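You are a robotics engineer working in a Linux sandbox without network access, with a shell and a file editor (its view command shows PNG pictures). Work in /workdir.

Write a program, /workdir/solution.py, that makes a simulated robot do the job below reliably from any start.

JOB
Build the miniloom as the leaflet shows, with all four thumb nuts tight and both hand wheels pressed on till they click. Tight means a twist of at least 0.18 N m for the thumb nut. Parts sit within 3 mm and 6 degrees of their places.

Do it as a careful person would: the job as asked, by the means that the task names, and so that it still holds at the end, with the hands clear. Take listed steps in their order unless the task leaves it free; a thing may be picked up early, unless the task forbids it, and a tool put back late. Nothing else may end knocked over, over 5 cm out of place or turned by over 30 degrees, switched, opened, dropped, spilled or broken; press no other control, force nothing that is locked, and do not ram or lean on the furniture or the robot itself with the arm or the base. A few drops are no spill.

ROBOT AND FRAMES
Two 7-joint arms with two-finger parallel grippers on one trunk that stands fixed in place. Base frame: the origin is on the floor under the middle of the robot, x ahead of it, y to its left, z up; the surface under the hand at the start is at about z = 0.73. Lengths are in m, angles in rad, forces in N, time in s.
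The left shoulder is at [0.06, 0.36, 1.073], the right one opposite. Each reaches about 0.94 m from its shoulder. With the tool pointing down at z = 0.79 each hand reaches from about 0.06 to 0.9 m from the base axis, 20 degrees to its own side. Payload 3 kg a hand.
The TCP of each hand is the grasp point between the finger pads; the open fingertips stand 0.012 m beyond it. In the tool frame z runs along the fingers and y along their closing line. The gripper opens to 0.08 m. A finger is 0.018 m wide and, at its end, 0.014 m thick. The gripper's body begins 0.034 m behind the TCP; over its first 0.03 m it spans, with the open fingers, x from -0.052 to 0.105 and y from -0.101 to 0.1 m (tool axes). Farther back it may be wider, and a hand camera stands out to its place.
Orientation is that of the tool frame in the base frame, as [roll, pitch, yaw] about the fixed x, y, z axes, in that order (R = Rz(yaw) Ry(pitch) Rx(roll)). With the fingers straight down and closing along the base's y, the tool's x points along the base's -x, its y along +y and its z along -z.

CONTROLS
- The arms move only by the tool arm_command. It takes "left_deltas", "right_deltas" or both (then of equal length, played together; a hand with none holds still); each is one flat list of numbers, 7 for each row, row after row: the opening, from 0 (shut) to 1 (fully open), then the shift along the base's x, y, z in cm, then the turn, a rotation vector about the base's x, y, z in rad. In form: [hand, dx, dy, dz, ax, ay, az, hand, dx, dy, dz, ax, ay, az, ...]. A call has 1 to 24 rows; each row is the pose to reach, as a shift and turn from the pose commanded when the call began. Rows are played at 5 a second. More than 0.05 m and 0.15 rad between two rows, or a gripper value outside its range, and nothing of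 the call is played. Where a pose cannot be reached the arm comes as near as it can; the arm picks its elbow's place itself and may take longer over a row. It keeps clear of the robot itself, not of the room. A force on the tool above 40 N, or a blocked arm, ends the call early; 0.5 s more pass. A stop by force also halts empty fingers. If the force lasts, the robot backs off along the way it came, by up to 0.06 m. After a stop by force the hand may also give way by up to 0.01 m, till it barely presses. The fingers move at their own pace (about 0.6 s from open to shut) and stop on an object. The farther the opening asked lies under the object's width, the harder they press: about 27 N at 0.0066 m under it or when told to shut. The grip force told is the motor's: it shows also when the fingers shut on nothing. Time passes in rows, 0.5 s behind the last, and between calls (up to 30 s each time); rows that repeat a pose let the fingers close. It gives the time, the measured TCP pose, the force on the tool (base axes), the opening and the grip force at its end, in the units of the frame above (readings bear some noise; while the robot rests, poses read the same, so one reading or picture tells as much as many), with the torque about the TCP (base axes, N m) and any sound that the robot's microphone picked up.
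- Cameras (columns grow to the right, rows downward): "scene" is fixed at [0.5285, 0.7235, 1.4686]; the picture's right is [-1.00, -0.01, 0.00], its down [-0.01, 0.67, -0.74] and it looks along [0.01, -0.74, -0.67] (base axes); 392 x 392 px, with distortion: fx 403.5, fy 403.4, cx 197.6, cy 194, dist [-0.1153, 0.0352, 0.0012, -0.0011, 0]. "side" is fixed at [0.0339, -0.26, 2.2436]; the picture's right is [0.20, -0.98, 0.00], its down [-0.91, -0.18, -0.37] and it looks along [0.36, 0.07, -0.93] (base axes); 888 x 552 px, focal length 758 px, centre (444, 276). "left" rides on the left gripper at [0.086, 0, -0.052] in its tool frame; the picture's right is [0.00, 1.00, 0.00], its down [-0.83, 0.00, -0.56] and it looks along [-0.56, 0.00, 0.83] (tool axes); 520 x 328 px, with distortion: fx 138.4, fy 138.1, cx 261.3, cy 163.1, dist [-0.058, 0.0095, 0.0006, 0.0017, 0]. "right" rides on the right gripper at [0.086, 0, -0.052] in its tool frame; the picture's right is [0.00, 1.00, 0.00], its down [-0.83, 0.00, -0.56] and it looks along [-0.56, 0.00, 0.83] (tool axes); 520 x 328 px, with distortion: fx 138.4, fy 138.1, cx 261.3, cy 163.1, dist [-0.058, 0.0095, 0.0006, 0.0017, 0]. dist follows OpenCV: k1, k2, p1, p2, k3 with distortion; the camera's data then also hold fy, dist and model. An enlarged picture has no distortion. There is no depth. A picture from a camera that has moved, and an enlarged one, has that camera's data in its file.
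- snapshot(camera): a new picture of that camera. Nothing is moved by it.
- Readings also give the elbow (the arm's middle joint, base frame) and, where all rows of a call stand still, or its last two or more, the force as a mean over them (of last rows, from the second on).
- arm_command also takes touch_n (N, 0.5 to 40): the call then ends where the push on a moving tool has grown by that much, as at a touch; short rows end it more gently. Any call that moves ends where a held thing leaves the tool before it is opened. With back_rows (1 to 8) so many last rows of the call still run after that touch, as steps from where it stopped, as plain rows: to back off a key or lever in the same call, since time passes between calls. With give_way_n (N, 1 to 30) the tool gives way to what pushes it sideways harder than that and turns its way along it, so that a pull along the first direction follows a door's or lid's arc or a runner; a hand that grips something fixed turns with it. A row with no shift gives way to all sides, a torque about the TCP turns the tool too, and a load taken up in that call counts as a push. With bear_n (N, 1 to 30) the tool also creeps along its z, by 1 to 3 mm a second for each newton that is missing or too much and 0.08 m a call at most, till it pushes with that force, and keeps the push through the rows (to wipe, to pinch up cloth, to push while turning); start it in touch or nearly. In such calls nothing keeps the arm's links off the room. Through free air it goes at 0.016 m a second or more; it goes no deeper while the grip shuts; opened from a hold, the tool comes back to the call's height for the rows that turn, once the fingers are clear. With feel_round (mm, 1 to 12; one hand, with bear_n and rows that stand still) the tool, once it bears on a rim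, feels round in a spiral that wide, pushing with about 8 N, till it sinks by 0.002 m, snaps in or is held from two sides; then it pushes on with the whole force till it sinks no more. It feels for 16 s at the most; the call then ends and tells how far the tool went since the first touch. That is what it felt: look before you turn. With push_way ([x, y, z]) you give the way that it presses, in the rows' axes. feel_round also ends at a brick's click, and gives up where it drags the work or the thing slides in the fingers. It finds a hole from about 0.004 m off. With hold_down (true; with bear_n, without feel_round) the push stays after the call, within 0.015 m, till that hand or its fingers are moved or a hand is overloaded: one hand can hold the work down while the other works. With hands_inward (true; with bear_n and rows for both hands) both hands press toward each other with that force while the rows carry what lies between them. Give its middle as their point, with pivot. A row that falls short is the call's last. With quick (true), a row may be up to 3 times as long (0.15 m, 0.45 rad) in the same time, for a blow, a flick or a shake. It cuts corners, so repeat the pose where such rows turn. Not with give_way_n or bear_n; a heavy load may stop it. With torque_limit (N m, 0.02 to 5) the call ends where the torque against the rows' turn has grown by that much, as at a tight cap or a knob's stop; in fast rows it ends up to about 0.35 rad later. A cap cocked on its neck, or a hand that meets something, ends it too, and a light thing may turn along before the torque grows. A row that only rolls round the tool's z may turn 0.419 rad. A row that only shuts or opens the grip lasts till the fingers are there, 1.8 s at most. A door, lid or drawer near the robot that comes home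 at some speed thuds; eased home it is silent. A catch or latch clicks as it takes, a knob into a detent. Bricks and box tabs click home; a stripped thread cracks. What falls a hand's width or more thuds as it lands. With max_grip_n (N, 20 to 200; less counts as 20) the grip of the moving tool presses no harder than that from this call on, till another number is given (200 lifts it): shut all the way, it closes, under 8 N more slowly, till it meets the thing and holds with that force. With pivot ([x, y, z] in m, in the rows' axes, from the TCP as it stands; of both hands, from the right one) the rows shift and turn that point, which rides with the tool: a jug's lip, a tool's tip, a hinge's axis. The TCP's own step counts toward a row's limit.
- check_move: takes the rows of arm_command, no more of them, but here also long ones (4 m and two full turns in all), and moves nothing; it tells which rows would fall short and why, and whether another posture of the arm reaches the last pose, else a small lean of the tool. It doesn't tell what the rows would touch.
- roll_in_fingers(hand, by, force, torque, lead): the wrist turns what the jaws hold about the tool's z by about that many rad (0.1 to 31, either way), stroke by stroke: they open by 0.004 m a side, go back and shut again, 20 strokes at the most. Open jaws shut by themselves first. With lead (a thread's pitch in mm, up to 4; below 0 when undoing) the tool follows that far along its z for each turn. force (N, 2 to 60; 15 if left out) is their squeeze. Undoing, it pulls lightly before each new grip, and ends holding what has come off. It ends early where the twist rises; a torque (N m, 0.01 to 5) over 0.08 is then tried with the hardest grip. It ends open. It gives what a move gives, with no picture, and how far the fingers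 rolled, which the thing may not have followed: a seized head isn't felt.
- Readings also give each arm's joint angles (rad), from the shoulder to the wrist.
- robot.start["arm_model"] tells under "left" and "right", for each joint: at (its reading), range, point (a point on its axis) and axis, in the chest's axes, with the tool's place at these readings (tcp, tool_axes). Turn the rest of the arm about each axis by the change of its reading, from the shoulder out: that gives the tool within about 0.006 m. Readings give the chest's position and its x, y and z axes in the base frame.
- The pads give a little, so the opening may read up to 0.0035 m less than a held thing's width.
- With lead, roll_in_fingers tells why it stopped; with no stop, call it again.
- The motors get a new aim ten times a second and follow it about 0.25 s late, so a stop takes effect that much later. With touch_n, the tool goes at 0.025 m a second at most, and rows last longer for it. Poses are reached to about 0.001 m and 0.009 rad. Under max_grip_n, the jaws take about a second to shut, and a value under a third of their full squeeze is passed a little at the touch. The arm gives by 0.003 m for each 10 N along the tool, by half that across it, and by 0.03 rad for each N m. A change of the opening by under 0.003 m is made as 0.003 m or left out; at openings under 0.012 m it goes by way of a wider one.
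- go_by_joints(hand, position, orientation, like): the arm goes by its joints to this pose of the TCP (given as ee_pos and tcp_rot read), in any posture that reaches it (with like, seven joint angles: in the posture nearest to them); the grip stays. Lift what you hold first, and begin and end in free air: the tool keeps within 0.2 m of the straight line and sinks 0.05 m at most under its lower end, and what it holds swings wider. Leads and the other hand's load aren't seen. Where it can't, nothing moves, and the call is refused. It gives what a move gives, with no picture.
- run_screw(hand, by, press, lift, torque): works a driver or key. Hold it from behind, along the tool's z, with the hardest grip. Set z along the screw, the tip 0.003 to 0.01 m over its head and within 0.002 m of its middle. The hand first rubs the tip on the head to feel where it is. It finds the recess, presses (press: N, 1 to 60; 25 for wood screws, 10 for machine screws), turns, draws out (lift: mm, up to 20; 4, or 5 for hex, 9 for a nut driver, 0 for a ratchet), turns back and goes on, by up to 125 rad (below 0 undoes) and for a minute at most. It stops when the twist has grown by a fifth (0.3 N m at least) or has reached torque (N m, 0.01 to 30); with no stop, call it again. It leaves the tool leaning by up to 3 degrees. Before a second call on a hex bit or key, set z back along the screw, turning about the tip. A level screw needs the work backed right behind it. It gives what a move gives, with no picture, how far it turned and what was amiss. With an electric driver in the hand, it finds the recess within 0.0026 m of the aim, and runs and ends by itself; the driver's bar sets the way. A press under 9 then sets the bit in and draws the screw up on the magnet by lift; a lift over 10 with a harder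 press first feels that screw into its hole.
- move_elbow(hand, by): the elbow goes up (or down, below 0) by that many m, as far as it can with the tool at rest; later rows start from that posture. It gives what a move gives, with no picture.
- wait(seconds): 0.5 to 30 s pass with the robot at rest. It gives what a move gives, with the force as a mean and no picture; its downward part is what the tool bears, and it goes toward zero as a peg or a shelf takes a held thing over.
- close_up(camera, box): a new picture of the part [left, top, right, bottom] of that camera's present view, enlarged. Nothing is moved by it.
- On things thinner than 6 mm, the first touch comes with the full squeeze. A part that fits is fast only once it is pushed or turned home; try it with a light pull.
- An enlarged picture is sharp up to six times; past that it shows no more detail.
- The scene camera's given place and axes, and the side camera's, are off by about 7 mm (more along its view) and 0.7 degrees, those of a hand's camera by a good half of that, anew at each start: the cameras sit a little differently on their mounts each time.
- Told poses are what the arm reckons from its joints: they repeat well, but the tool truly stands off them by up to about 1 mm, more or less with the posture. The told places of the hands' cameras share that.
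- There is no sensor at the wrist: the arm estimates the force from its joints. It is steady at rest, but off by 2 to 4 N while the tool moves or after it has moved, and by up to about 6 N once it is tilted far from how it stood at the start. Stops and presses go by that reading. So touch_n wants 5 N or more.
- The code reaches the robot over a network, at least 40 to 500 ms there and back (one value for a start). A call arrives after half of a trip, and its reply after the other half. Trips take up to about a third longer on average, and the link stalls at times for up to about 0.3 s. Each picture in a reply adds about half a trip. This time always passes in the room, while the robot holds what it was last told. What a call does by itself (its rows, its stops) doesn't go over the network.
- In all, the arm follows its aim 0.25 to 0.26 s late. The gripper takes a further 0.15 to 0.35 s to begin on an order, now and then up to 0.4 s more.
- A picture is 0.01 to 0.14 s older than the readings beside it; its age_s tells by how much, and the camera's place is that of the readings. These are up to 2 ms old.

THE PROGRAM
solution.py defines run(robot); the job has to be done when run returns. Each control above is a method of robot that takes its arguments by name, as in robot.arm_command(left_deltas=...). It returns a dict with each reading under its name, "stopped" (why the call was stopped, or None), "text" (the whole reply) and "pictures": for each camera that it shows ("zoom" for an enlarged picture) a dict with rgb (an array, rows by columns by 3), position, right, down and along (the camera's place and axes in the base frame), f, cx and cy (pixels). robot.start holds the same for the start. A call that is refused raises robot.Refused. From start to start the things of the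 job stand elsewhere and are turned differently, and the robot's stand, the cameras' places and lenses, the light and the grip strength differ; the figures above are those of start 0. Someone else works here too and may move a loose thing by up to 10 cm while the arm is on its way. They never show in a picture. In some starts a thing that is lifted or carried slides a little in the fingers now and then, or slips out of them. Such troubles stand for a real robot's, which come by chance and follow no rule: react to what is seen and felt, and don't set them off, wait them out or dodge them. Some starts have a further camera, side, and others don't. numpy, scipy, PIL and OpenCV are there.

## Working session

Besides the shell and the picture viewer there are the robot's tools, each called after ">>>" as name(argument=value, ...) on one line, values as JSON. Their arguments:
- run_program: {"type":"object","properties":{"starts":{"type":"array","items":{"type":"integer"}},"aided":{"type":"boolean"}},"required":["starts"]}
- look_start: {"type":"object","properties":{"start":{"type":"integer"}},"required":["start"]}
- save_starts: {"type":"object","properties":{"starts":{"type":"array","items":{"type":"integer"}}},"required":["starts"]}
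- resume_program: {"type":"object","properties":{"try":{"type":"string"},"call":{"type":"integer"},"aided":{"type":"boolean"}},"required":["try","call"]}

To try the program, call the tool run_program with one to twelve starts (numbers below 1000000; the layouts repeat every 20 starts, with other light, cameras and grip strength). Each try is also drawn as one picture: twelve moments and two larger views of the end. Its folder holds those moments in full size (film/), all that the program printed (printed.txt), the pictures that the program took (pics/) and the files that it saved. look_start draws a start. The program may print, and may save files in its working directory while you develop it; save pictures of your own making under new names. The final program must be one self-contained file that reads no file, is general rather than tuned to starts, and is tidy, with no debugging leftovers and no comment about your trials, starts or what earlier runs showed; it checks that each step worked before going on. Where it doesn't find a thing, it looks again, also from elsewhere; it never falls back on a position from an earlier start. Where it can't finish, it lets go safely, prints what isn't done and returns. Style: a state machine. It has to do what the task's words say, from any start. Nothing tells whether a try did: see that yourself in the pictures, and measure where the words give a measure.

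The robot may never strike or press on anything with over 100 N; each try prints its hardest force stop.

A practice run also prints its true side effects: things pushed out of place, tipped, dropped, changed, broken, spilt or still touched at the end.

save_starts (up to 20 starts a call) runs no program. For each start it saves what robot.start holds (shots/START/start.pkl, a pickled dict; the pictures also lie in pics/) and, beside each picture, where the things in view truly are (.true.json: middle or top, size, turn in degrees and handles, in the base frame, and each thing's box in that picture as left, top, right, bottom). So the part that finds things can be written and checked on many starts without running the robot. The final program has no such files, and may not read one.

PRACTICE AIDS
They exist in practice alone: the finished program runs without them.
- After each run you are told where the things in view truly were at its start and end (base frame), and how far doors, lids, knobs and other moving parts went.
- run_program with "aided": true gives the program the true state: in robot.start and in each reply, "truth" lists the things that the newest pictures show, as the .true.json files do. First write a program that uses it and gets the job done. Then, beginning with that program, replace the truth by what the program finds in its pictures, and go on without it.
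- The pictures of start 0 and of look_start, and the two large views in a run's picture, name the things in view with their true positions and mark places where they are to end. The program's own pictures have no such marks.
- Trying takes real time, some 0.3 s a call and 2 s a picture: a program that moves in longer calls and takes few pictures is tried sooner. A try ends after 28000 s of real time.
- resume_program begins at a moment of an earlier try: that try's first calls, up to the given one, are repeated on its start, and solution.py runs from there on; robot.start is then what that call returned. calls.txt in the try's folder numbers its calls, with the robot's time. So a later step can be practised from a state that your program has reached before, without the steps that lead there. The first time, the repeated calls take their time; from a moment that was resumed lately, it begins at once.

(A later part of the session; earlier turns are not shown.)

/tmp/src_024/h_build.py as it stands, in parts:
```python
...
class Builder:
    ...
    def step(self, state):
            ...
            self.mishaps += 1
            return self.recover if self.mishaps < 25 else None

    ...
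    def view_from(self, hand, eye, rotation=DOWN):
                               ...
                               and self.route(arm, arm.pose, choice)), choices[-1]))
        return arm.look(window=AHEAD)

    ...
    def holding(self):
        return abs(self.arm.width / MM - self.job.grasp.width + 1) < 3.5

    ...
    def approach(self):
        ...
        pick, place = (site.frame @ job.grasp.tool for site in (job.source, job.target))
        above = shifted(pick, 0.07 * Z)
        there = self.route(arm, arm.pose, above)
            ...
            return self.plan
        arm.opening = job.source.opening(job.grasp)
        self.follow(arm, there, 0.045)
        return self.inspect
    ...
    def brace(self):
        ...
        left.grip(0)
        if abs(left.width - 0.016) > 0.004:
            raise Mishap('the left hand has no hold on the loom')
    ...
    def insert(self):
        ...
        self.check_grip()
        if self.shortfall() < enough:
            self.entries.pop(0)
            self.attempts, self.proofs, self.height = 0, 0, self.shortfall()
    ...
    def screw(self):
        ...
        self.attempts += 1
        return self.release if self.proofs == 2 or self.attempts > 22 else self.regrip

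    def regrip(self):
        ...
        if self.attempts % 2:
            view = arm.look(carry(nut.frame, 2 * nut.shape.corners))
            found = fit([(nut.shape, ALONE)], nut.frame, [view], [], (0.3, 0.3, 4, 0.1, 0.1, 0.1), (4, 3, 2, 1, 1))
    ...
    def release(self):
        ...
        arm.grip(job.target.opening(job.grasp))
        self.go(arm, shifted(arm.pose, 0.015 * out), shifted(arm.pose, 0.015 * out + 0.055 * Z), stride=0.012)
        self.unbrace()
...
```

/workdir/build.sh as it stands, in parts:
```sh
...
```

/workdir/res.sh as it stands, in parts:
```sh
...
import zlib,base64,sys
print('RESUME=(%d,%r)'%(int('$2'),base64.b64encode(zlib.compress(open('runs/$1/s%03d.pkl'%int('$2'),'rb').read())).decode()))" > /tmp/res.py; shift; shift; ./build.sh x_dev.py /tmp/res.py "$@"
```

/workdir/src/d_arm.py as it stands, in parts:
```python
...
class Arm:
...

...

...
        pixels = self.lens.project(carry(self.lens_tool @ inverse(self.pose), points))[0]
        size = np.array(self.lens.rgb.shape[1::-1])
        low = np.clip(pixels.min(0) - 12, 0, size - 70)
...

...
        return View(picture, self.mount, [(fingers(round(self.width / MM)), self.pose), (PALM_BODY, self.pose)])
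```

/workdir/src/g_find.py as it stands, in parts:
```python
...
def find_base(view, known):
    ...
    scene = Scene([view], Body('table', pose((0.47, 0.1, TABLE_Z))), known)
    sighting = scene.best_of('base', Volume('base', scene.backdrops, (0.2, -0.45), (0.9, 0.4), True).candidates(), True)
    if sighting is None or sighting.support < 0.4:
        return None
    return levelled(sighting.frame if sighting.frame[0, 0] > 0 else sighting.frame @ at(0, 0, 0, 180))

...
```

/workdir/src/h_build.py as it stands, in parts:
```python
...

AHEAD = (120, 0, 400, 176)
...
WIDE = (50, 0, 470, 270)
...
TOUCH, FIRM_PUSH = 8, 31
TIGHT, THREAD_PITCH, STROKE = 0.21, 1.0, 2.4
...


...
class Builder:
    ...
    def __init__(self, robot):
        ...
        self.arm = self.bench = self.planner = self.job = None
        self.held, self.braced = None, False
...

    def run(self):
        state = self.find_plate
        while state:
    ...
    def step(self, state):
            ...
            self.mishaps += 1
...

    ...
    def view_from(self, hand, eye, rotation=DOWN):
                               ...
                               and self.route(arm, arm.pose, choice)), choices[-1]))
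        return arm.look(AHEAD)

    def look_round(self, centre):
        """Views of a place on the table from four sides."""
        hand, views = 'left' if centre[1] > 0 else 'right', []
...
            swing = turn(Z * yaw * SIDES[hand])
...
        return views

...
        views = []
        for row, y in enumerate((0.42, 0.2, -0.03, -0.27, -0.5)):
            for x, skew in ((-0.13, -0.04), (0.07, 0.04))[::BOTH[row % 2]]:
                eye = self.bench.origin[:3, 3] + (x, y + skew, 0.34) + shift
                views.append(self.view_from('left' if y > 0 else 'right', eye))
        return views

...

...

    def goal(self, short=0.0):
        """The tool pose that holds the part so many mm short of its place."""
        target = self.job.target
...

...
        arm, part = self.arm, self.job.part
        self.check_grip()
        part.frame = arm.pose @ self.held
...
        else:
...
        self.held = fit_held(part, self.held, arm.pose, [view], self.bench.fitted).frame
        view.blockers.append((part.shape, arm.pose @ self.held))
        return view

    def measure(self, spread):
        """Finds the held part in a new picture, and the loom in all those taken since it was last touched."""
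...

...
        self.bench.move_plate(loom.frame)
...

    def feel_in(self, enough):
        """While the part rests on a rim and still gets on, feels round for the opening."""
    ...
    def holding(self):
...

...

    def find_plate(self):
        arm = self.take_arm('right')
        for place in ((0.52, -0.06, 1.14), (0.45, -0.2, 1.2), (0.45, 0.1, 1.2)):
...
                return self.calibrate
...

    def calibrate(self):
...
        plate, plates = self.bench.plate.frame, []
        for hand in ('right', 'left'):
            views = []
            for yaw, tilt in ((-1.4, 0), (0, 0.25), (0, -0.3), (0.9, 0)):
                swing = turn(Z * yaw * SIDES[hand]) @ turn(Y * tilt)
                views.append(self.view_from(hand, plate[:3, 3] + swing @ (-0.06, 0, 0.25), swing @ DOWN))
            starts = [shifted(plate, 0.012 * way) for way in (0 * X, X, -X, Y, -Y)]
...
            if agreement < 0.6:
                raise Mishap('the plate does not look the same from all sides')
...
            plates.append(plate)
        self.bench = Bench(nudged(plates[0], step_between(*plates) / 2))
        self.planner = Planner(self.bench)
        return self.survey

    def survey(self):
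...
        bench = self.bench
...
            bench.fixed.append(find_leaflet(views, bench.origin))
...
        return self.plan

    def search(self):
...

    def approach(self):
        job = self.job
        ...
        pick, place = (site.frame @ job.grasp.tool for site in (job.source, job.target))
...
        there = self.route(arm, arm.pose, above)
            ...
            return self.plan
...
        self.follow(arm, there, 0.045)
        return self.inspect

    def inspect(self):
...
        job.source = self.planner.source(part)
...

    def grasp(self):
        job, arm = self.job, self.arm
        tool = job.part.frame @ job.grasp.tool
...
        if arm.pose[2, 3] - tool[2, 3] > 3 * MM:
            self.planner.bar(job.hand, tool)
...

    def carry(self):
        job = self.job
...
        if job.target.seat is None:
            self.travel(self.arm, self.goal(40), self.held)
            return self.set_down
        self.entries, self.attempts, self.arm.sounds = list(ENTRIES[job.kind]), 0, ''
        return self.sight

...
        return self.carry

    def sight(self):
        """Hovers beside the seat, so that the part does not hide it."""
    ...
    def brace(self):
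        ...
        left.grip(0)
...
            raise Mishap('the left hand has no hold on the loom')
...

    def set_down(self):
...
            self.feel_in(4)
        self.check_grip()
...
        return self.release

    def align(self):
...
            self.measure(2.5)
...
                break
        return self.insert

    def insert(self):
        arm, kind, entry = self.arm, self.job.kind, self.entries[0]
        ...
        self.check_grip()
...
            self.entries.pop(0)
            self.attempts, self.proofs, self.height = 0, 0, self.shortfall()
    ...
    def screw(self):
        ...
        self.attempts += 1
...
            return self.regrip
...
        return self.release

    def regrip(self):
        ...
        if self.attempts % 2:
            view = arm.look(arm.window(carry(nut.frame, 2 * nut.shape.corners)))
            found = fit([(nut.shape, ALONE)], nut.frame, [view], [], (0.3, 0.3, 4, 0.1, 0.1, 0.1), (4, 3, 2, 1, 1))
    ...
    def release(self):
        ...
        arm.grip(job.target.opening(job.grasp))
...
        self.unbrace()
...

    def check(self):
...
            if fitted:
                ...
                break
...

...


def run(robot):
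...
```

```bash
cd /workdir; python3 - <<'E'
from ed import *
H='src/h_build.py'
ed(H,"AHEAD = (120, 0, 400, 176)","AHEAD = (120, 0, 400, 176)\nBROAD = (10, 0, 510, 315)","TIGHT, THREAD_PITCH, STROKE = 0.21, 1.0, 2.4\n","TIGHT, THREAD_PITCH, STROKE = 0.21, 1.0, 2.4\nMOST_MISHAPS, MOST_PLANS = 25, 120\n")
sub(H,"        self.held, self.braced = None","    def run","""        self.held, self.braced = None, False
        self.leads, self.guesses, self.views, self.entries, self.doubts = [], [], [], [], []
        self.mishaps = self.plans = self.searches = self.sweeps = self.setbacks = self.attempts = 0
        self.height = self.proofs = 0

""")
ed(H,"return self.recover if self.mishaps < 25 else None","return self.recover if self.mishaps < MOST_MISHAPS else self.finish","arm.look(window=AHEAD)","arm.look(AHEAD)")
sub(H,"    def goal(self","    def goal(self" if False else "        \"\"\"The tool pose that holds",'''    def look_round(self, centre):
        """Views of a place on the table from four sides."""
        hand, views = 'left' if centre[1] > 0 else 'right', []
        for yaw in (0.9, 0.1, -0.8, -1.9):
            swing = turn(Z * yaw * SIDES[hand])
            views.append(self.view_from(hand, np.r_[centre[:2], TABLE_Z] + swing @ (-0.07, 0, 0.33), swing @ DOWN))
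        return views

    def look_all_over(self, shift):
        views = []
        for row, y in enumerate((0.42, 0.2, -0.03, -0.27, -0.5)):
            for x, skew in ((-0.13, -0.04), (0.07, 0.04))[::BOTH[row % 2]]:
                eye = self.bench.origin[:3, 3] + (x, y + skew, 0.34) + shift
                views.append(self.view_from('left' if y > 0 else 'right', eye))
        return views

    def scene(self, views, *without):
        return Scene(views, self.bench.table, self.bench.bodies(*without))

    def lose(self, part, *frames):
        """Strikes a part off the bench, to be looked for round its last known pose and at the other poses."""
        for parts in (self.bench.loose, self.bench.fitted):
            if part in parts:
                parts.remove(part)
        self.leads.append(part.centre)
        self.guesses += [(part.kind, frame) for frame in frames or [part.frame]]

    def goal(self, short=0.0):
''')
sub(H,"    def measure(self","    def feel_in",'''    def measure_part(self, closely):
        """Finds the held part in a new picture, which it returns."""
        arm, part = self.arm, self.job.part
        self.check_grip()
        part.frame = arm.pose @ self.held
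        if closely and part.kind not in LONG_GRIPS:
            view = arm.look(arm.window(np.vstack([part.corners + 0.02 * way for way in (X, -X, Y, -Y, -2 * Z)])))
        else:
            view = arm.look(ALONG if closely else WIDE)
        self.held = fit_held(part, self.held, arm.pose, [view], self.bench.fitted).frame
        view.blockers.append((part.shape, arm.pose @ self.held))
        return view

    def measure(self, spread):
        """Finds the held part in a new picture, and the loom in all those taken since it was last touched."""
        self.views.append(self.measure_part(bool(self.views)))
        if not self.measure_loom(self.views, spread):
            raise Mishap('the loom is not where it was')

    def measure_loom(self, views, spread):
        loom = fit_loom(self.bench, views, spread)
        self.bench.move_plate(loom.frame)
        return loom.quality > 0.4

''')
sub(H,"    def find_plate","    def approach",'''    def find_plate(self):
        arm = self.take_arm('right')
        for place in ((0.52, -0.06, 1.14), (0.45, -0.2, 1.2), (0.45, 0.1, 1.2)):
            self.travel(arm, pose(place + 0.01 * self.mishaps * Y, DOWN))
            plate = find_base(arm.look(BROAD), [])
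            if plate is not None:
                self.bench = Bench(plate)
                return self.calibrate
        raise Mishap('the base plate is not to be seen')

    def calibrate(self):
        """Looks at the plate with each wrist turned four ways, to learn how its camera sits."""
        plate, plates = self.bench.plate.frame, []
        for hand in ('right', 'left'):
            views = []
            for yaw, tilt in ((-1.4, 0), (0, 0.25), (0, -0.3), (0.9, 0)):
                swing = turn(Z * yaw * SIDES[hand]) @ turn(Y * tilt)
                views.append(self.view_from(hand, plate[:3, 3] + swing @ (-0.06, 0, 0.25), swing @ DOWN))
            starts = [shifted(plate, 0.012 * way) for way in (0 * X, X, -X, Y, -Y)]
            agreement, mount, plate = max((fit_mount(views, start) for start in starts), key=lambda found: found[0])
            if agreement < 0.6:
                raise Mishap('the plate does not look the same from all sides')
            self.arm.mount = mount
            plates.append(plate)
        self.bench = Bench(nudged(plates[0], step_between(*plates) / 2))
        self.planner = Planner(self.bench)
        return self.survey

    def survey(self):
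        """Looks over the whole table, from new places each time."""
        bench = self.bench
        views = self.look_all_over(((0, 0, 0), (0.04, -0.1, -0.03), (-0.03, 0.09, -0.03))[self.sweeps % 3])
        self.sweeps += 1
        if all(body.kind != 'leaflet' or body.centre[1] > bench.high[1] for body in bench.fixed):
            bench.fixed.append(find_leaflet(views, bench.origin))
        for upright in (False, True) if bench.loose or bench.fitted else (True,):
            self.leads += find_parts(bench, views, -np.inf, np.inf, bench.rests, upright)
        return self.plan

    def search(self):
        """Looks round a place for missing parts, however they lie."""
        centre = self.leads[0]
        self.leads = [lead for lead in self.leads if length((lead - centre)[:2]) > 0.05]
        views = self.look_round(centre)
        if length((centre - self.bench.plate.centre)[:2]) < 0.2:
            self.measure_loom(views, 6)
        self.searches += 1
        for upright in (False, True):
            leads = find_parts(self.bench, views, centre[:2] - 0.28, centre[:2] + 0.28, self.guesses + self.bench.rests, upright)
            self.leads += [lead for lead in leads if length((lead - centre)[:2]) > 0.05 and self.searches < 6]
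        return self.plan

    # -- mishaps

    def recover(self):
        arm, job = self.arm, self.job
        if self.held is not None:
            if self.holding():
                return self.withdraw
            job.part.frame, self.held = arm.pose @ self.held, None
            self.lose(job.part, job.source.frame, shifted(job.target.frame, (job.kind == 'nut') * 6.5 * MM * Z))
            arm.grip(min(arm.width + 0.012, job.source.opening(job.grasp)))
        self.unbrace()
        for other in self.arms.values():
            if length(other.pose[:3, 3] - MEETING) < 0.12:
                other.move(other.pose @ at(0, 0, -130), stride=0.02)
        if arm.pose[2, 3] < TABLE_Z + 0.2:
            arm.move(shifted(arm.pose, 0.06 * way_in(arm.pose)), stride=0.015)
        return self.plan if self.planner else self.find_plate

    def withdraw(self):
        """Backs a held part away to try again; the second time, it is put down to be taken anew."""
        job, arm, bench = self.job, self.arm, self.bench
        self.setbacks += 1
        if self.setbacks > 4:
            return self.finish
        clear = ENTRIES[job.kind][0] + 10
        if length(arm.pose[:3, 3] - self.goal()[:3, 3]) < clear * MM:
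            self.go(arm, shifted(arm.pose, self.outward() * (clear - self.shortfall()) * MM), stride=0.005)
        self.unbrace()
        self.take_arm(job.hand)
        if self.views and not self.measure_loom(self.views, 6):
            self.go(arm, shifted(arm.pose, 0.12 * Z))
            view = self.measure_part(False)
            plate = find_base(view, bench.fixed)
            if plate is not None:
                bench.move_plate(plate)
                self.measure_loom([view], 8)
        if self.setbacks > 1:
            self.planner.bar(job.hand, job.target.frame @ job.grasp.tool)
            refuge = self.planner.refuge(job)
            if refuge:
                job.target, job.sequel = refuge, None
        return self.carry

    # -- one transfer

    def plan(self):
        bench, kind = self.bench, self.bench.next_kind()
        self.plans += 1
        if kind is None or self.plans > MOST_PLANS:
            return self.finish
        if any(map(bench.unfound, SEATS)):
            if self.leads:
                return self.search
            if self.sweeps < (3 if bench.unfound(kind) else 2):
                return self.survey
        else:
            self.leads, self.guesses, self.sweeps, self.searches = [], [], 0, 0
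        self.views, self.setbacks = [], 0
        self.job = self.planner.next_transfer(kind) if any(part.kind == kind for part in bench.loose) else None
        if self.job is None and self.planner.barred and self.mishaps < MOST_MISHAPS:
            self.planner.barred, self.mishaps = [], self.mishaps + 5
            return self.plan
        return self.approach if self.job else self.finish

''')
ed(H,"above = shifted(pick, 0.07 * Z)","above = shifted(pick, 0.07 * way_in(pick))","        arm.opening = job.source.opening(job.grasp)\n","        job.part.frame, arm.opening = job.source.frame, min(job.source.opening(job.grasp), FULL_OPENING)\n")
sub(H,"    def inspect","        if arm.pose[2, 3] - tool",'''    def inspect(self):
        """Finds the part anew from right over it, and sees whether its neighbours are still in their places."""
        job, arm, part = self.job, self.arm, self.job.part
        views = [arm.look(WIDE)] + ([] if job.kind in LONG_GRIPS else [arm.look(arm.window(part.corners))])
        bare = self.scene(views[:1], *self.bench.loose)
        gone = [other for other in self.bench.loose if other is not part and bare.support(other.kind, other.frame) < -0.5]
        scene = self.scene(views, part)
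        sighting = scene.locate(part.kind, part.frame, 5)
        if sighting.fit.count > 15 and sighting.sure < 0.45:
            gone.append(part)
        for other in gone:
            self.lose(other)
        found = sighting.frame if sighting.fit.count > 15 else part.frame
        part.frame = pose(found[:3, 3], part.frame[:3, :3]) if part.kind in ('nut', 'wheel') and not part.upright \\
            or part.kind == 'nut' else found
        job.source = self.planner.source(part)
        return self.plan if gone or job.source.gaps(job.grasp).min() < -1 * MM else self.grasp

    def grasp(self):
        job, arm = self.job, self.arm
        tool = job.part.frame @ job.grasp.tool
        up = way_in(tool)
        arm.move(shifted(tool, 0.06 * up), shifted(tool, 0.025 * up), stride=0.005, touch_n=TOUCH) \\
            or arm.move(shifted(tool, 0.021 * up), tool, stride=0.005, touch_n=TOUCH)
''')
ed(H,"""        part.frame = pose(found[:3, 3], part.frame[:3, :3]) if part.kind in ('nut', 'wheel') and not part.upright \\
            or part.kind == 'nut' else found
""","""        spins = part.kind == 'nut' or part.kind == 'wheel' and not part.upright
        part.frame = pose(found[:3, 3], part.frame[:3, :3]) if spins else found
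""")
sub(H,"    def carry(self","        self.entries, self.attempts, self.arm.sounds",'''    def carry(self):
        job = self.job
        if job.sequel:
            self.travel(self.arm, self.goal(), self.held)
            return self.hand_over
        if job.target.seat is None:
            self.travel(self.arm, self.goal(40), self.held)
            return self.set_down
''')
ed(H,"    def sight(self",'''    def hand_over(self):
        """The other hand takes the part in the air; only then does this one let go."""
        giver, taker, sequel = self.arm, self.arms[self.job.sequel.hand], self.job.sequel
        self.measure_part(True)
        self.go(giver, self.goal(), stride=0.01)
        tool = giver.pose @ self.held @ sequel.grasp.tool
        ready = tool @ at(0, 0, -130)
        taker.opening = opening = (sequel.grasp.width + 12) * MM
        self.go(taker, shifted(ready, SIDES[taker.hand] * 0.1 * Y), ready, tool @ at(0, 0, -50))
        stopped = taker.move(tool, stride=0.005, touch_n=TOUCH)
        if not stopped:
            taker.grip(0)
        if stopped or not taker.holds(sequel.grasp.width):
            taker.grip(opening)
            self.go(taker, ready)
            raise Mishap(f'the other hand could not take the {sequel.kind}')
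        giver.grip((self.job.grasp.width + 12) * MM)
        self.job, self.arm, self.held = sequel, taker, inverse(sequel.grasp.tool)
        back = giver.pose @ at(0, 0, -130)
        self.go(giver, back, shifted(back, SIDES[giver.hand] * 0.1 * Y), stride=0.02)
        self.park(giver)
        self.measure_part(True)
        return self.carry

    def sight(self''',"""        return abs(self.arm.width / MM - self.job.grasp.width + 1) < 3.5""","""        return self.arm.holds(self.job.grasp.width)""","if abs(left.width - 0.016) > 0.004:","if not left.holds(16):")
sub(H,"    def set_down","    def insert",'''    def set_down(self):
        self.measure_part(True)
        self.arm.move(self.goal(25), self.goal(-1), stride=0.005, touch_n=TOUCH)
        if self.job.kind in dict(RESTING):
            self.feel_in(4)
        self.check_grip()
        if self.shortfall() > 5:
            raise Mishap(f'something is in the way of the {self.job.kind}')
        return self.release

    def align(self):
        """Hovers just short of the seat until a picture asks for no more than a small correction."""
        hover = self.entries[0] + 5
        for _ in range(3):
            self.go(self.arm, self.goal(hover + 10), self.goal(hover), stride=0.005)
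            self.measure(2.5)
            if length(step_between(self.arm.pose, self.goal(hover)) * (1, 1, 1, 0.1, 0.1, 0.1)) < 4 * MM:
                break
        return self.insert

''')
ed(H,"        if self.shortfall() < enough:\n","""        aside = length((arm.pose - self.goal(self.shortfall()))[:3, 3]) / MM
        if -4 < self.shortfall() < enough and aside < 3.5 + self.attempts:
""","        return self.release if self.proofs == 2 or self.attempts > 22 else self.regrip","""        if self.proofs < 2 and self.attempts < 24:
            return self.regrip
        if self.proofs < 2:
            self.doubts.append('a thumb nut did not prove tight')
        return self.release""","arm.look(carry(nut.frame, 2 * nut.shape.corners))","arm.look(arm.window(carry(nut.frame, 2 * nut.shape.corners)))",
"""        self.go(arm, shifted(arm.pose, 0.015 * out), shifted(arm.pose, 0.015 * out + 0.055 * Z), stride=0.012)""","""        arm.move(shifted(arm.pose, 0.015 * out), shifted(arm.pose, 0.015 * out + 0.055 * Z), stride=0.012)""")
sub(H,"    def check(self","def run(robot)",'''    def check(self):
        """Sees that the part is where it was put, if need be from more sides. Nuts and wheels have shown it by holding."""
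        part, views = self.job.part, [self.arm.look(WIDE)]
        fitted = part.seat is not None
        for last in (False, True):
            if fitted:
                self.measure_loom(views, 6)
            if fitted and part.kind in ('nut', 'wheel'):
                break
            sighting = self.scene(views, part).locate(part.kind, part.frame, 3)
            ends = part.shape.corners * X
            if sighting.fit.quality > 0.62 and length(carry(sighting.frame, ends) - carry(part.frame, ends)).max() < 3.5 * MM:
                break
            if last or not fitted:
                print(f'check: the {part.kind} is not where it was put')
                self.lose(part)
                break
            views = self.look_round(part.centre)
        return self.plan

    def finish(self):
        """Sets down whatever is still held, takes the hands away and tells what is not done."""
        with contextlib.suppress(Mishap, self.robot.Refused):
            if self.held is not None:
                self.arm.move(shifted(self.arm.pose, (TABLE_Z - self.arm.pose[2, 3]) * Z), stride=0.005, touch_n=TOUCH)
                self.arm.grip(self.arm.width + 0.012)
            self.unbrace()
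        for arm in self.arms.values():
            with contextlib.suppress(Mishap, self.robot.Refused):
                self.park(arm)
        missing = [kind for kind in SEATS for _ in (self.bench.free_seats(kind) if self.bench else SEATS[kind])]
        undone = self.doubts + (['not fitted: ' + ', '.join(missing)] if missing else [])
        print('; '.join(undone) or 'The miniloom is built.')
        return None


''')
sub('src/d_arm.py',"    def look(self",None,'''    def holds(self, width):
        """Whether the shut fingers stand as far apart as on a thing that many mm wide."""
        return abs(self.width / MM - width + 1) < 3.5

    def window(self, points):
        """The part of the camera's picture that shows the points."""
        pixels = self.lens.project(carry(self.lens_tool @ inverse(self.pose), points))[0]
        size = np.array(self.lens.rgb.shape[1::-1])
        low = np.clip(pixels.min(0) - 12, 0, size - 70)
        return np.r_[low, np.clip(pixels.max(0) + 12, low + 70, size)]

    def look(self, window):
        picture = self.robot.close_up(camera=self.hand, box=[int(value) for value in window])['pictures']['zoom']
        return View(picture, self.mount, [(fingers(round(self.width / MM)), self.pose), (PALM_BODY, self.pose)])
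''')
ed('x_dev.py',"_locate,_fit_held,_fit_loom,_step=locate,","_locate,_fit_held,_fit_loom,_step=Scene.locate,")
sub('x_dev.py',"def locate(","def fit_held",'''def locate(S,kind,frame,spread):
    x=_locate(S,kind,frame,spread)
    if DEV['state'] in('inspect','check'):
        log('   locate',kind,r1([x.sure,x.fit.quality,x.support],2),r1(step_between(frame,x.frame)*1e3)); draw(kind,S.views[:2],[(SHAPES[kind],x.frame)],S.known)
    return x
Scene.locate=locate; _bo=Scene.best_of
def bo(S,kind,frames,upright):
    x=_bo(S,kind,frames,upright)
    if x and x.sure>.4 and DEV['B'].job:
        log('   cand',kind,upright,r1([x.sure,x.fit.quality,x.support],2),r1(x.frame[:3,3]*1e3,0),r1(x.frame[2,:3],2))
        if x.sure>LIKELY: draw('found_'+kind,S.nearest(x.frame[:3,3])[:2],[(SHAPES[kind],x.frame)],S.known)
    return x
Scene.best_of=bo
''')
sub('x_dev.py',"    if n in('survey','search')","    return out","    if n in('survey','search'): log('   MISSING',[k for k in SEATS if B.bench.unfound(k)],len(B.leads))\n")
ed('x_dev.py',"DEV['B']=B; j=B.job","DEV['B']=B; DEV['state']=n; j=B.job","{'ASIDE' if","{'HANDOVER' if j.sequel else 'ASIDE' if","for st in (j.source,j.target):","for st in (j.source,j.target,(j.sequel or j).target):")
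E
./build.sh x_dev.py; python3 -m pyflakes solution.py 2>&1 | head; sh tp.sh | cut -c1-110 | tail -22; python3 - <<'E'
from dev import *
for s in range(33,45):
    r=f'024_start{s}'; a,b=spans(r,'find_plate')[0]; v=views_of(r,a,b,None)[0]; P=state(r,spans(r,'survey')[0][0]).bench.plate.frame
    K=np.array([[v.focal[0],0,v.centre[0]],[0,v.focal[1],v.centre[1]],[0,0,1]]); K2=K.copy(); K2[:2,:2]*=1.04
    w=View(dict(rgb=cv2.undistort(v.rgb,K,v.dist,None,K2),position=v.told[:3,3],right=v.told[:3,0],down=v.told[:3,1],along=v.told[:3,2],f=K2[0,0],fy=K2[1,1],cx=v.centre[0]+.5,cy=v.centre[1]+.5),None,v.blockers)
    F=find_base(w,[]); print(None if F is None else r1(step_between(P,F)[[0,1,5]]*1e3,0),end=' ')
E
```

```text
python3.13: No module named pyflakes
0 5s Rfra Rfra Lstr Lbea *Rhed(-25,0)0.7[105, -403] Rbea Rkee Lkee Rrai Rrai Rnut Rnut *Rnut(-0,-15)1.3[-192, 
1 4s Rfra Lfra Lstr Lbea *Rbea(70,12)3.8[108, -312] Rbea(41,12)2.8 Rkee Lkee Rrai Lrai Lnut Rnut Lnut Rwhe *Rh
2 5s Rfra Rfra Lstr Rbea *Rhed(-25,0)0.6[105, -403] Rbea Rkee Lkee Rrai Lrai Rnut Rnut *Lnut(-0,-15)1.3[-102, 
3 4s Lfra Rfra Lstr Lbea Rbea Rkee Lkee Lrai Rrai Rnut Rnut *Lnut(-0,-15)2.2[-62, -272] Lnut Rwhe Rwhe(1,60)5.
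4 9s Rfra Lfra *Lkee(103,12)6.4[-12, 238] Lstr Lbea *Rhed(-25,0)0.5[-55, -403] Rbea Rkee Lkee Lrai Rrai Lnut *
5 3s Rfra Lfra *Lstr(-85,0)3.1[218, 408] Lstr Lbea *Rhed(-25,0)0.7[105, -403] Rbea Lkee *Rkee(-102,12)4.5[28, 
6 2s Rfra Lfra Lstr Lbea *Rbea(70,12)4.1[148, -322] Rbea Rkee Lkee Rrai Lrai Lnut Rnut Lnut Rwhe Rwhe Rblo Lbl
7 8s Rfra Lfra Lstr(-65,12)4.1 Lbea *Rhed(-25,0)1.6[-55, -403] Rbea Rkee Lkee Lrai Rrai Lnut Lnut *Lnut(0,-30)
8 7s Rfra Lfra Lstr Lbea *Rbea(-66,-25)4.2[198, -382] Rbea Lkee Rkee Rrai Lrai Lnut Rnut *Rblo(7,-15)2.2[-112,
9 2s Rfra Lfra Lstr Lbea *Rhed(-25,0)0.6[105, -403] Rbea Lkee Rkee Rrai Lrai Rnut Lnut Lnut Rwhe Rwhe Rblo Lbl
10 5s Rfra Lfra Lstr Rbea Lbea Lkee Rkee Lrai Rrai(-59,-12)2.7 Lnut Lnut *Rnut(-0,30)2.1[-102, -262] Rnut Rwhe
11 8s Rfra Lfra Lstr Lbea *Rbea(-70,-12)3.5[-22, -542] Rbea Lkee Rkee Rrai Lrai(-11,-25)2.6 Lnut *Rnut(0,-30)2
12 4s Rfra *Lkee(-90,0)3.8[-2, 218] Rfra Lstr Lbea *Rhed(-25,0)0.6[105, -403] Rbea Rkee Lkee(-90,0)3.7 Lrai Rr
13 5s Rfra Lfra Lstr Lbea *Rhed(-25,0)0.6[105, -403] Rbea Lkee Rkee Lrai Rrai Rnut Lnut *Lnut(-0,-15)1.3[-112,
14 4s Rfra Lfra Lstr Lbea *Rhed(-25,0)0.5[-55, -403] Rbea(41,12)3.0 Lkee Rkee(54,25)4.6 Rrai Lrai Rnut Rnut Rn
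15 7s Lfra Rfra Lstr Lbea *Rhed(-25,0)0.7[-55, -403] Rbea(41,12)2.7 Lkee Rkee(-59,-12)3.5 Lrai Rrai Lnut Rnut(
16 4s Rfra Lfra Lstr Rbea Lbea Lkee Rkee Lrai Rrai Rnut Lnut *Rnut(-0,-15)1.3[-192, 38] Rnut Rwhe Rwhe Lblo Rb
17 5s Rfra Lfra Lstr Lbea *Rblo(0,0)0.9[-112, -272] *Rhed(-25,0)0.6[105, -403] *Rbea(-60,0)1.7[-2, -332] Rbea 
18 6s Lfra *Lrai(74,0)4.7[218, 308] Rfra Lstr Lbea *Rhed(-25,0)0.7[105, -403] Rbea Lkee Rkee Rrai Lrai Lnut Ln
19 2s Rfra Lfra Lstr Lbea *Rhed(-25,0)0.6[-55, -403] Rbea(41,12)3.1 Lkee Rkee Lrai Rrai Lnut Rnut Lnut Rwhe *R
[-2.0, 2.0, 4.0] [-3.0, 7.0, 5.0] [-5.0, -0.0, 7.0] [0.0, -6.0, 4.0] [-0.0, 4.0, 6.0] [4.0, -4.0, 0.0] [5.0, -3.0, -2.0] [-3.0, -1.0, 8.0] [5.0, -7.0, -4.0] [-1.0, -3.0, 3.0] [19.0, 7.0, 1564.0] [-0.0, -2.0, -2.0] 
```

```bash
cd /workdir && python3 - <<'E'
from ed import *
sub('src/g_find.py',"    sighting = scene.best_of('base'","    return levelled(sighting","""    frames = Volume('base', scene.backdrops, (0.2, -0.45), (0.9, 0.4), True).candidates()
    sighting = max((scene.locate('base', start, 20) for frame in frames for start in (frame, pose(frame[:3, 3]))),
                   key=lambda found: found.sure, default=None)
    if sighting is None or sighting.support < 0.4:
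        return None
""")
E
cat /tmp/a /tmp/b | grep -ciE 'fail|stuck|error'; cat > t_fall.py <<'E'
from dev import *
import time
from collections import defaultdict,Counter
rng=np.random.default_rng(1); R=lambda a,d:turn(a*np.radians(d))
LIES={'frame':[R(X,90)],'stretcher':[R(X,90)],'beam':[R(X,0)],'keeper':[R(X,0),R(X,90)],'rail':[R(X,0),R(X,90)],'nut':[R(X,0),R(X,180),R(X,55)],'wheel':[R(Y,-90),R(Y,90),R(X,0)],'block':[R(X,90),R(Y,90)],'heddle':[R(X,90)]}
for kind in sys.argv[1:]:
  for li,lie in enumerate(LIES[kind]):
    C=Counter(); t=time.process_time(); bad=[]
    for s in (36,37,42,44):
        r=f'024_start{s}'; a=[int(l.split()[0]) for l in open(f'runs/{r}/log.txt') if 'approach ==' in l and f' {kind} ' in l and 'ASIDE' not in l][-1]
        for n in range(3):
            B=state(r,a); b=Bench(B.bench.origin); b.plate,b.fixed,b.loose,b.fitted=B.bench.plate,B.bench.fixed,B.bench.loose,B.bench.fitted; p=B.job.part; c0=p.centre.copy(); rel=Relief(b.bodies(p))
            while 1:
                rot=R(Z,rng.uniform(0,360))@lie; c=c0+(B.job.target.frame[:3,3]-c0)*rng.random()+rng.normal(0,.07,3); c[2]=TABLE_Z-(p.shape.corners@rot.T)[:,2].min(); p.frame=pose(c,rot)
                if rel.heights[rel.cells(p.skin)].max()<TABLE_Z+.001 and (c[:2]>b.low).all() and (c[:2]<b.high).all(): break
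            P=Planner(b); T=P.best(P.sources(p),P.seats(kind),FEASIBLE) or P.by_both_hands(P.sources(p),P.seats(kind))
            k='none' if not T else 'both' if T.sequel else 'one'
            if not T: bad.append((r1((c-b.origin[:3,3])[:2]*1e3,0),P.source(p).usable(FEASIBLE)))
            C[k]+=1
    print(kind,li,dict(C),f'{(time.process_time()-t)/12:.1f}s',*bad[:3],flush=True)
E
./par.sh t_fall.py frame stretcher beam keeper rail heddle nut wheel block
```

```text
0
frame 0 {'both': 11, 'none': 1} 2.0s ([-196.0, -148.0], False)
stretcher 0 {'none': 5, 'both': 7} 0.2s ([-68.0, 124.0], False) ([-12.0, 150.0], False) ([26.0, 158.0], False)
beam 0 {'one': 11, 'none': 1} 0.1s ([208.0, -174.0], True)
keeper 0 {'one': 10, 'none': 2} 0.1s ([251.0, -230.0], False) ([-34.0, 132.0], False)
keeper 1 {'both': 12} 0.2s
rail 0 {'one': 11, 'none': 1} 0.1s ([26.0, 143.0], False)
rail 1 {'both': 10, 'none': 2} 0.2s ([-196.0, 12.0], False) ([151.0, -33.0], False)
heddle 0 {'both': 12} 0.1s
nut 0 {'none': 9, 'one': 3} 0.5s ([-156.0, 12.0], True) ([104.0, 127.0], False) ([-161.0, -63.0], False)
nut 1 {'none': 6, 'both': 6} 0.2s ([-148.0, -1.0], False) ([-147.0, -101.0], False) ([-94.0, 131.0], False)
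nut 2 {'none': 12} 0.2s ([-197.0, 113.0], True) ([-177.0, 33.0], True) ([112.0, 246.0], True)
wheel 0 {'one': 11, 'none': 1} 0.3s ([163.0, 64.0], False)
wheel 1 {'both': 12} 0.2s
wheel 2 {'none': 7, 'one': 5} 0.1s ([-83.0, 420.0], False) ([-166.0, 139.0], False) ([26.0, 371.0], True)
block 0 {'both': 4, 'one': 5, 'none': 3} 0.0s ([179.0, 209.0], False) ([-86.0, 138.0], False) ([-64.0, 224.0], False)
block 1 {'both': 9, 'none': 3} 0.1s ([-138.0, -107.0], False) ([-143.0, 23.0], False) ([-167.0, -16.0], False)
```

```bash
cd /workdir && cat > x_drop.py <<'E'


# ======== dev: let parts fall
P_DROP={}
_play=Arm.play
def play(a,poses,**k):
    B=DEV['B']; n=DEV.get('state')
    rng=DEV.setdefault('rng',np.random.default_rng(int(B.robot.start['pictures']['left']['rgb'].sum())))
    if n=='lift':
        p=B.job.part; DEV['left']=rng.integers(2,34) if B.job.target.seat is not None and p.kind not in DEV.setdefault('dropped',[]) and rng.random()<P_DROP.get(p.kind,0) else 1e9
    elif n in('sight','align') and a is B.arm and B.held is not None:
        if DEV['left']<len(poses):
            _play(a,poses[:DEV['left']]); DEV['left']=1e9; DEV['dropped'].append(B.job.kind); log('   DROP',B.job.kind,n,r1((a.pose[:3,3]-B.bench.origin[:3,3])*1e3,0)); a.grip(a.width+.012); a.grip(0); return 'let fall'
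        DEV['left']-=len(poses)
    return _play(a,poses,**k)
Arm.play=play
E
cat > lint.py <<'E'
import ast,builtins,sys,re
s=open('solution.py').read(); t=ast.parse(s)
bound={n.id for n in ast.walk(t) if isinstance(n,ast.Name) and not isinstance(n.ctx,ast.Load)}|{n.name for n in ast.walk(t) if isinstance(n,(ast.FunctionDef,ast.ClassDef,ast.ExceptHandler))}|{n.arg for n in ast.walk(t) if isinstance(n,ast.arg)}|{(n.asname or n.name) for n in ast.walk(t) if isinstance(n,ast.alias)}
used={n.id for n in ast.walk(t) if isinstance(n,ast.Name) and isinstance(n.ctx,ast.Load)}; attrs={n.attr for n in ast.walk(t) if isinstance(n,ast.Attribute) and isinstance(n.ctx,ast.Load)}
st={n.attr for n in ast.walk(t) if isinstance(n,ast.Attribute) and isinstance(n.ctx,ast.Store)}
print('undefined',used-bound-set(dir(builtins)),'unused',(bound|st)-used-attrs-{None,'_','run','__init__','__iter__'})
print('self?',{n.attr for n in ast.walk(t) if isinstance(n,ast.Attribute) and isinstance(n.value,ast.Name) and n.value.id in('self','arm','job','bench','part','giver','taker')}-st-bound,'long',[i+1 for i,l in enumerate(s.split('\n')) if len(l)>125], len(s.split('\n')))
E
./build.sh; python3 lint.py; cat > /tmp/e.py <<'E'
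P_DROP={'frame':.6,'stretcher':1,'beam':1,'keeper':1,'rail':1}
def STOP(B,n): return n=='plan' and (B.bench.next_kind()=='nut' or time.time()-DEV['t']>1300) or n=='survey' and B.sweeps>0 and B.job
E
./build.sh x_dev.py x_drop.py /tmp/e.py
```

```text
undefined set() unused {'ConvexHull'}
self? set() long [978, 991, 1306, 1633, 1947] 1974
```

```bash
cd /workdir && ls && cat /tmp/e.py && cat x_drop.py && wc -l src/*.py solution.py
```

```text
__pycache__
build.sh
dev.py
ed.py
lay.py
lg.sh
lib0.py
lint.py
m2.py
meas.py
mont.py
mounts0.pkl
par.sh
pics
res.sh
runs
shots
solution.py
src
start0
t_cal.py
t_col.py
t_det.py
t_drop.py
t_fall.py
t_find.py
t_plan.py
tp.sh
tr.py
x_a0.py
x_dev.py
x_drop.py
x_survey.py
x_t.py
P_DROP={'frame':.6,'stretcher':1,'beam':1,'keeper':1,'rail':1}
def STOP(B,n): return n=='plan' and (B.bench.next_kind()=='nut' or time.time()-DEV['t']>1300) or n=='survey' and B.sweeps>0 and B.job


# ======== dev: let parts fall
P_DROP={}
_play=Arm.play
def play(a,poses,**k):
    B=DEV['B']; n=DEV.get('state')
    rng=DEV.setdefault('rng',np.random.default_rng(int(B.robot.start['pictures']['left']['rgb'].sum())))
    if n=='lift':
        p=B.job.part; DEV['left']=rng.integers(2,34) if B.job.target.seat is not None and p.kind not in DEV.setdefault('dropped',[]) and rng.random()<P_DROP.get(p.kind,0) else 1e9
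    elif n in('sight','align') and a is B.arm and B.held is not None:
        if DEV['left']<len(poses):
            _play(a,poses[:DEV['left']]); DEV['left']=1e9; DEV['dropped'].append(B.job.kind); log('   DROP',B.job.kind,n,r1((a.pose[:3,3]-B.bench.origin[:3,3])*1e3,0)); a.grip(a.width+.012); a.grip(0); return 'let fall'
        DEV['left']-=len(poses)
    return _play(a,poses,**k)
Arm.play=play
   177 src/a_geom.py
   110 src/b_kit.py
   194 src/c_vision.py
   132 src/d_arm.py
   118 src/e_bench.py
   381 src/f_plan.py
   307 src/g_find.py
   554 src/h_build.py
  2089 solution.py
  4062 total
```

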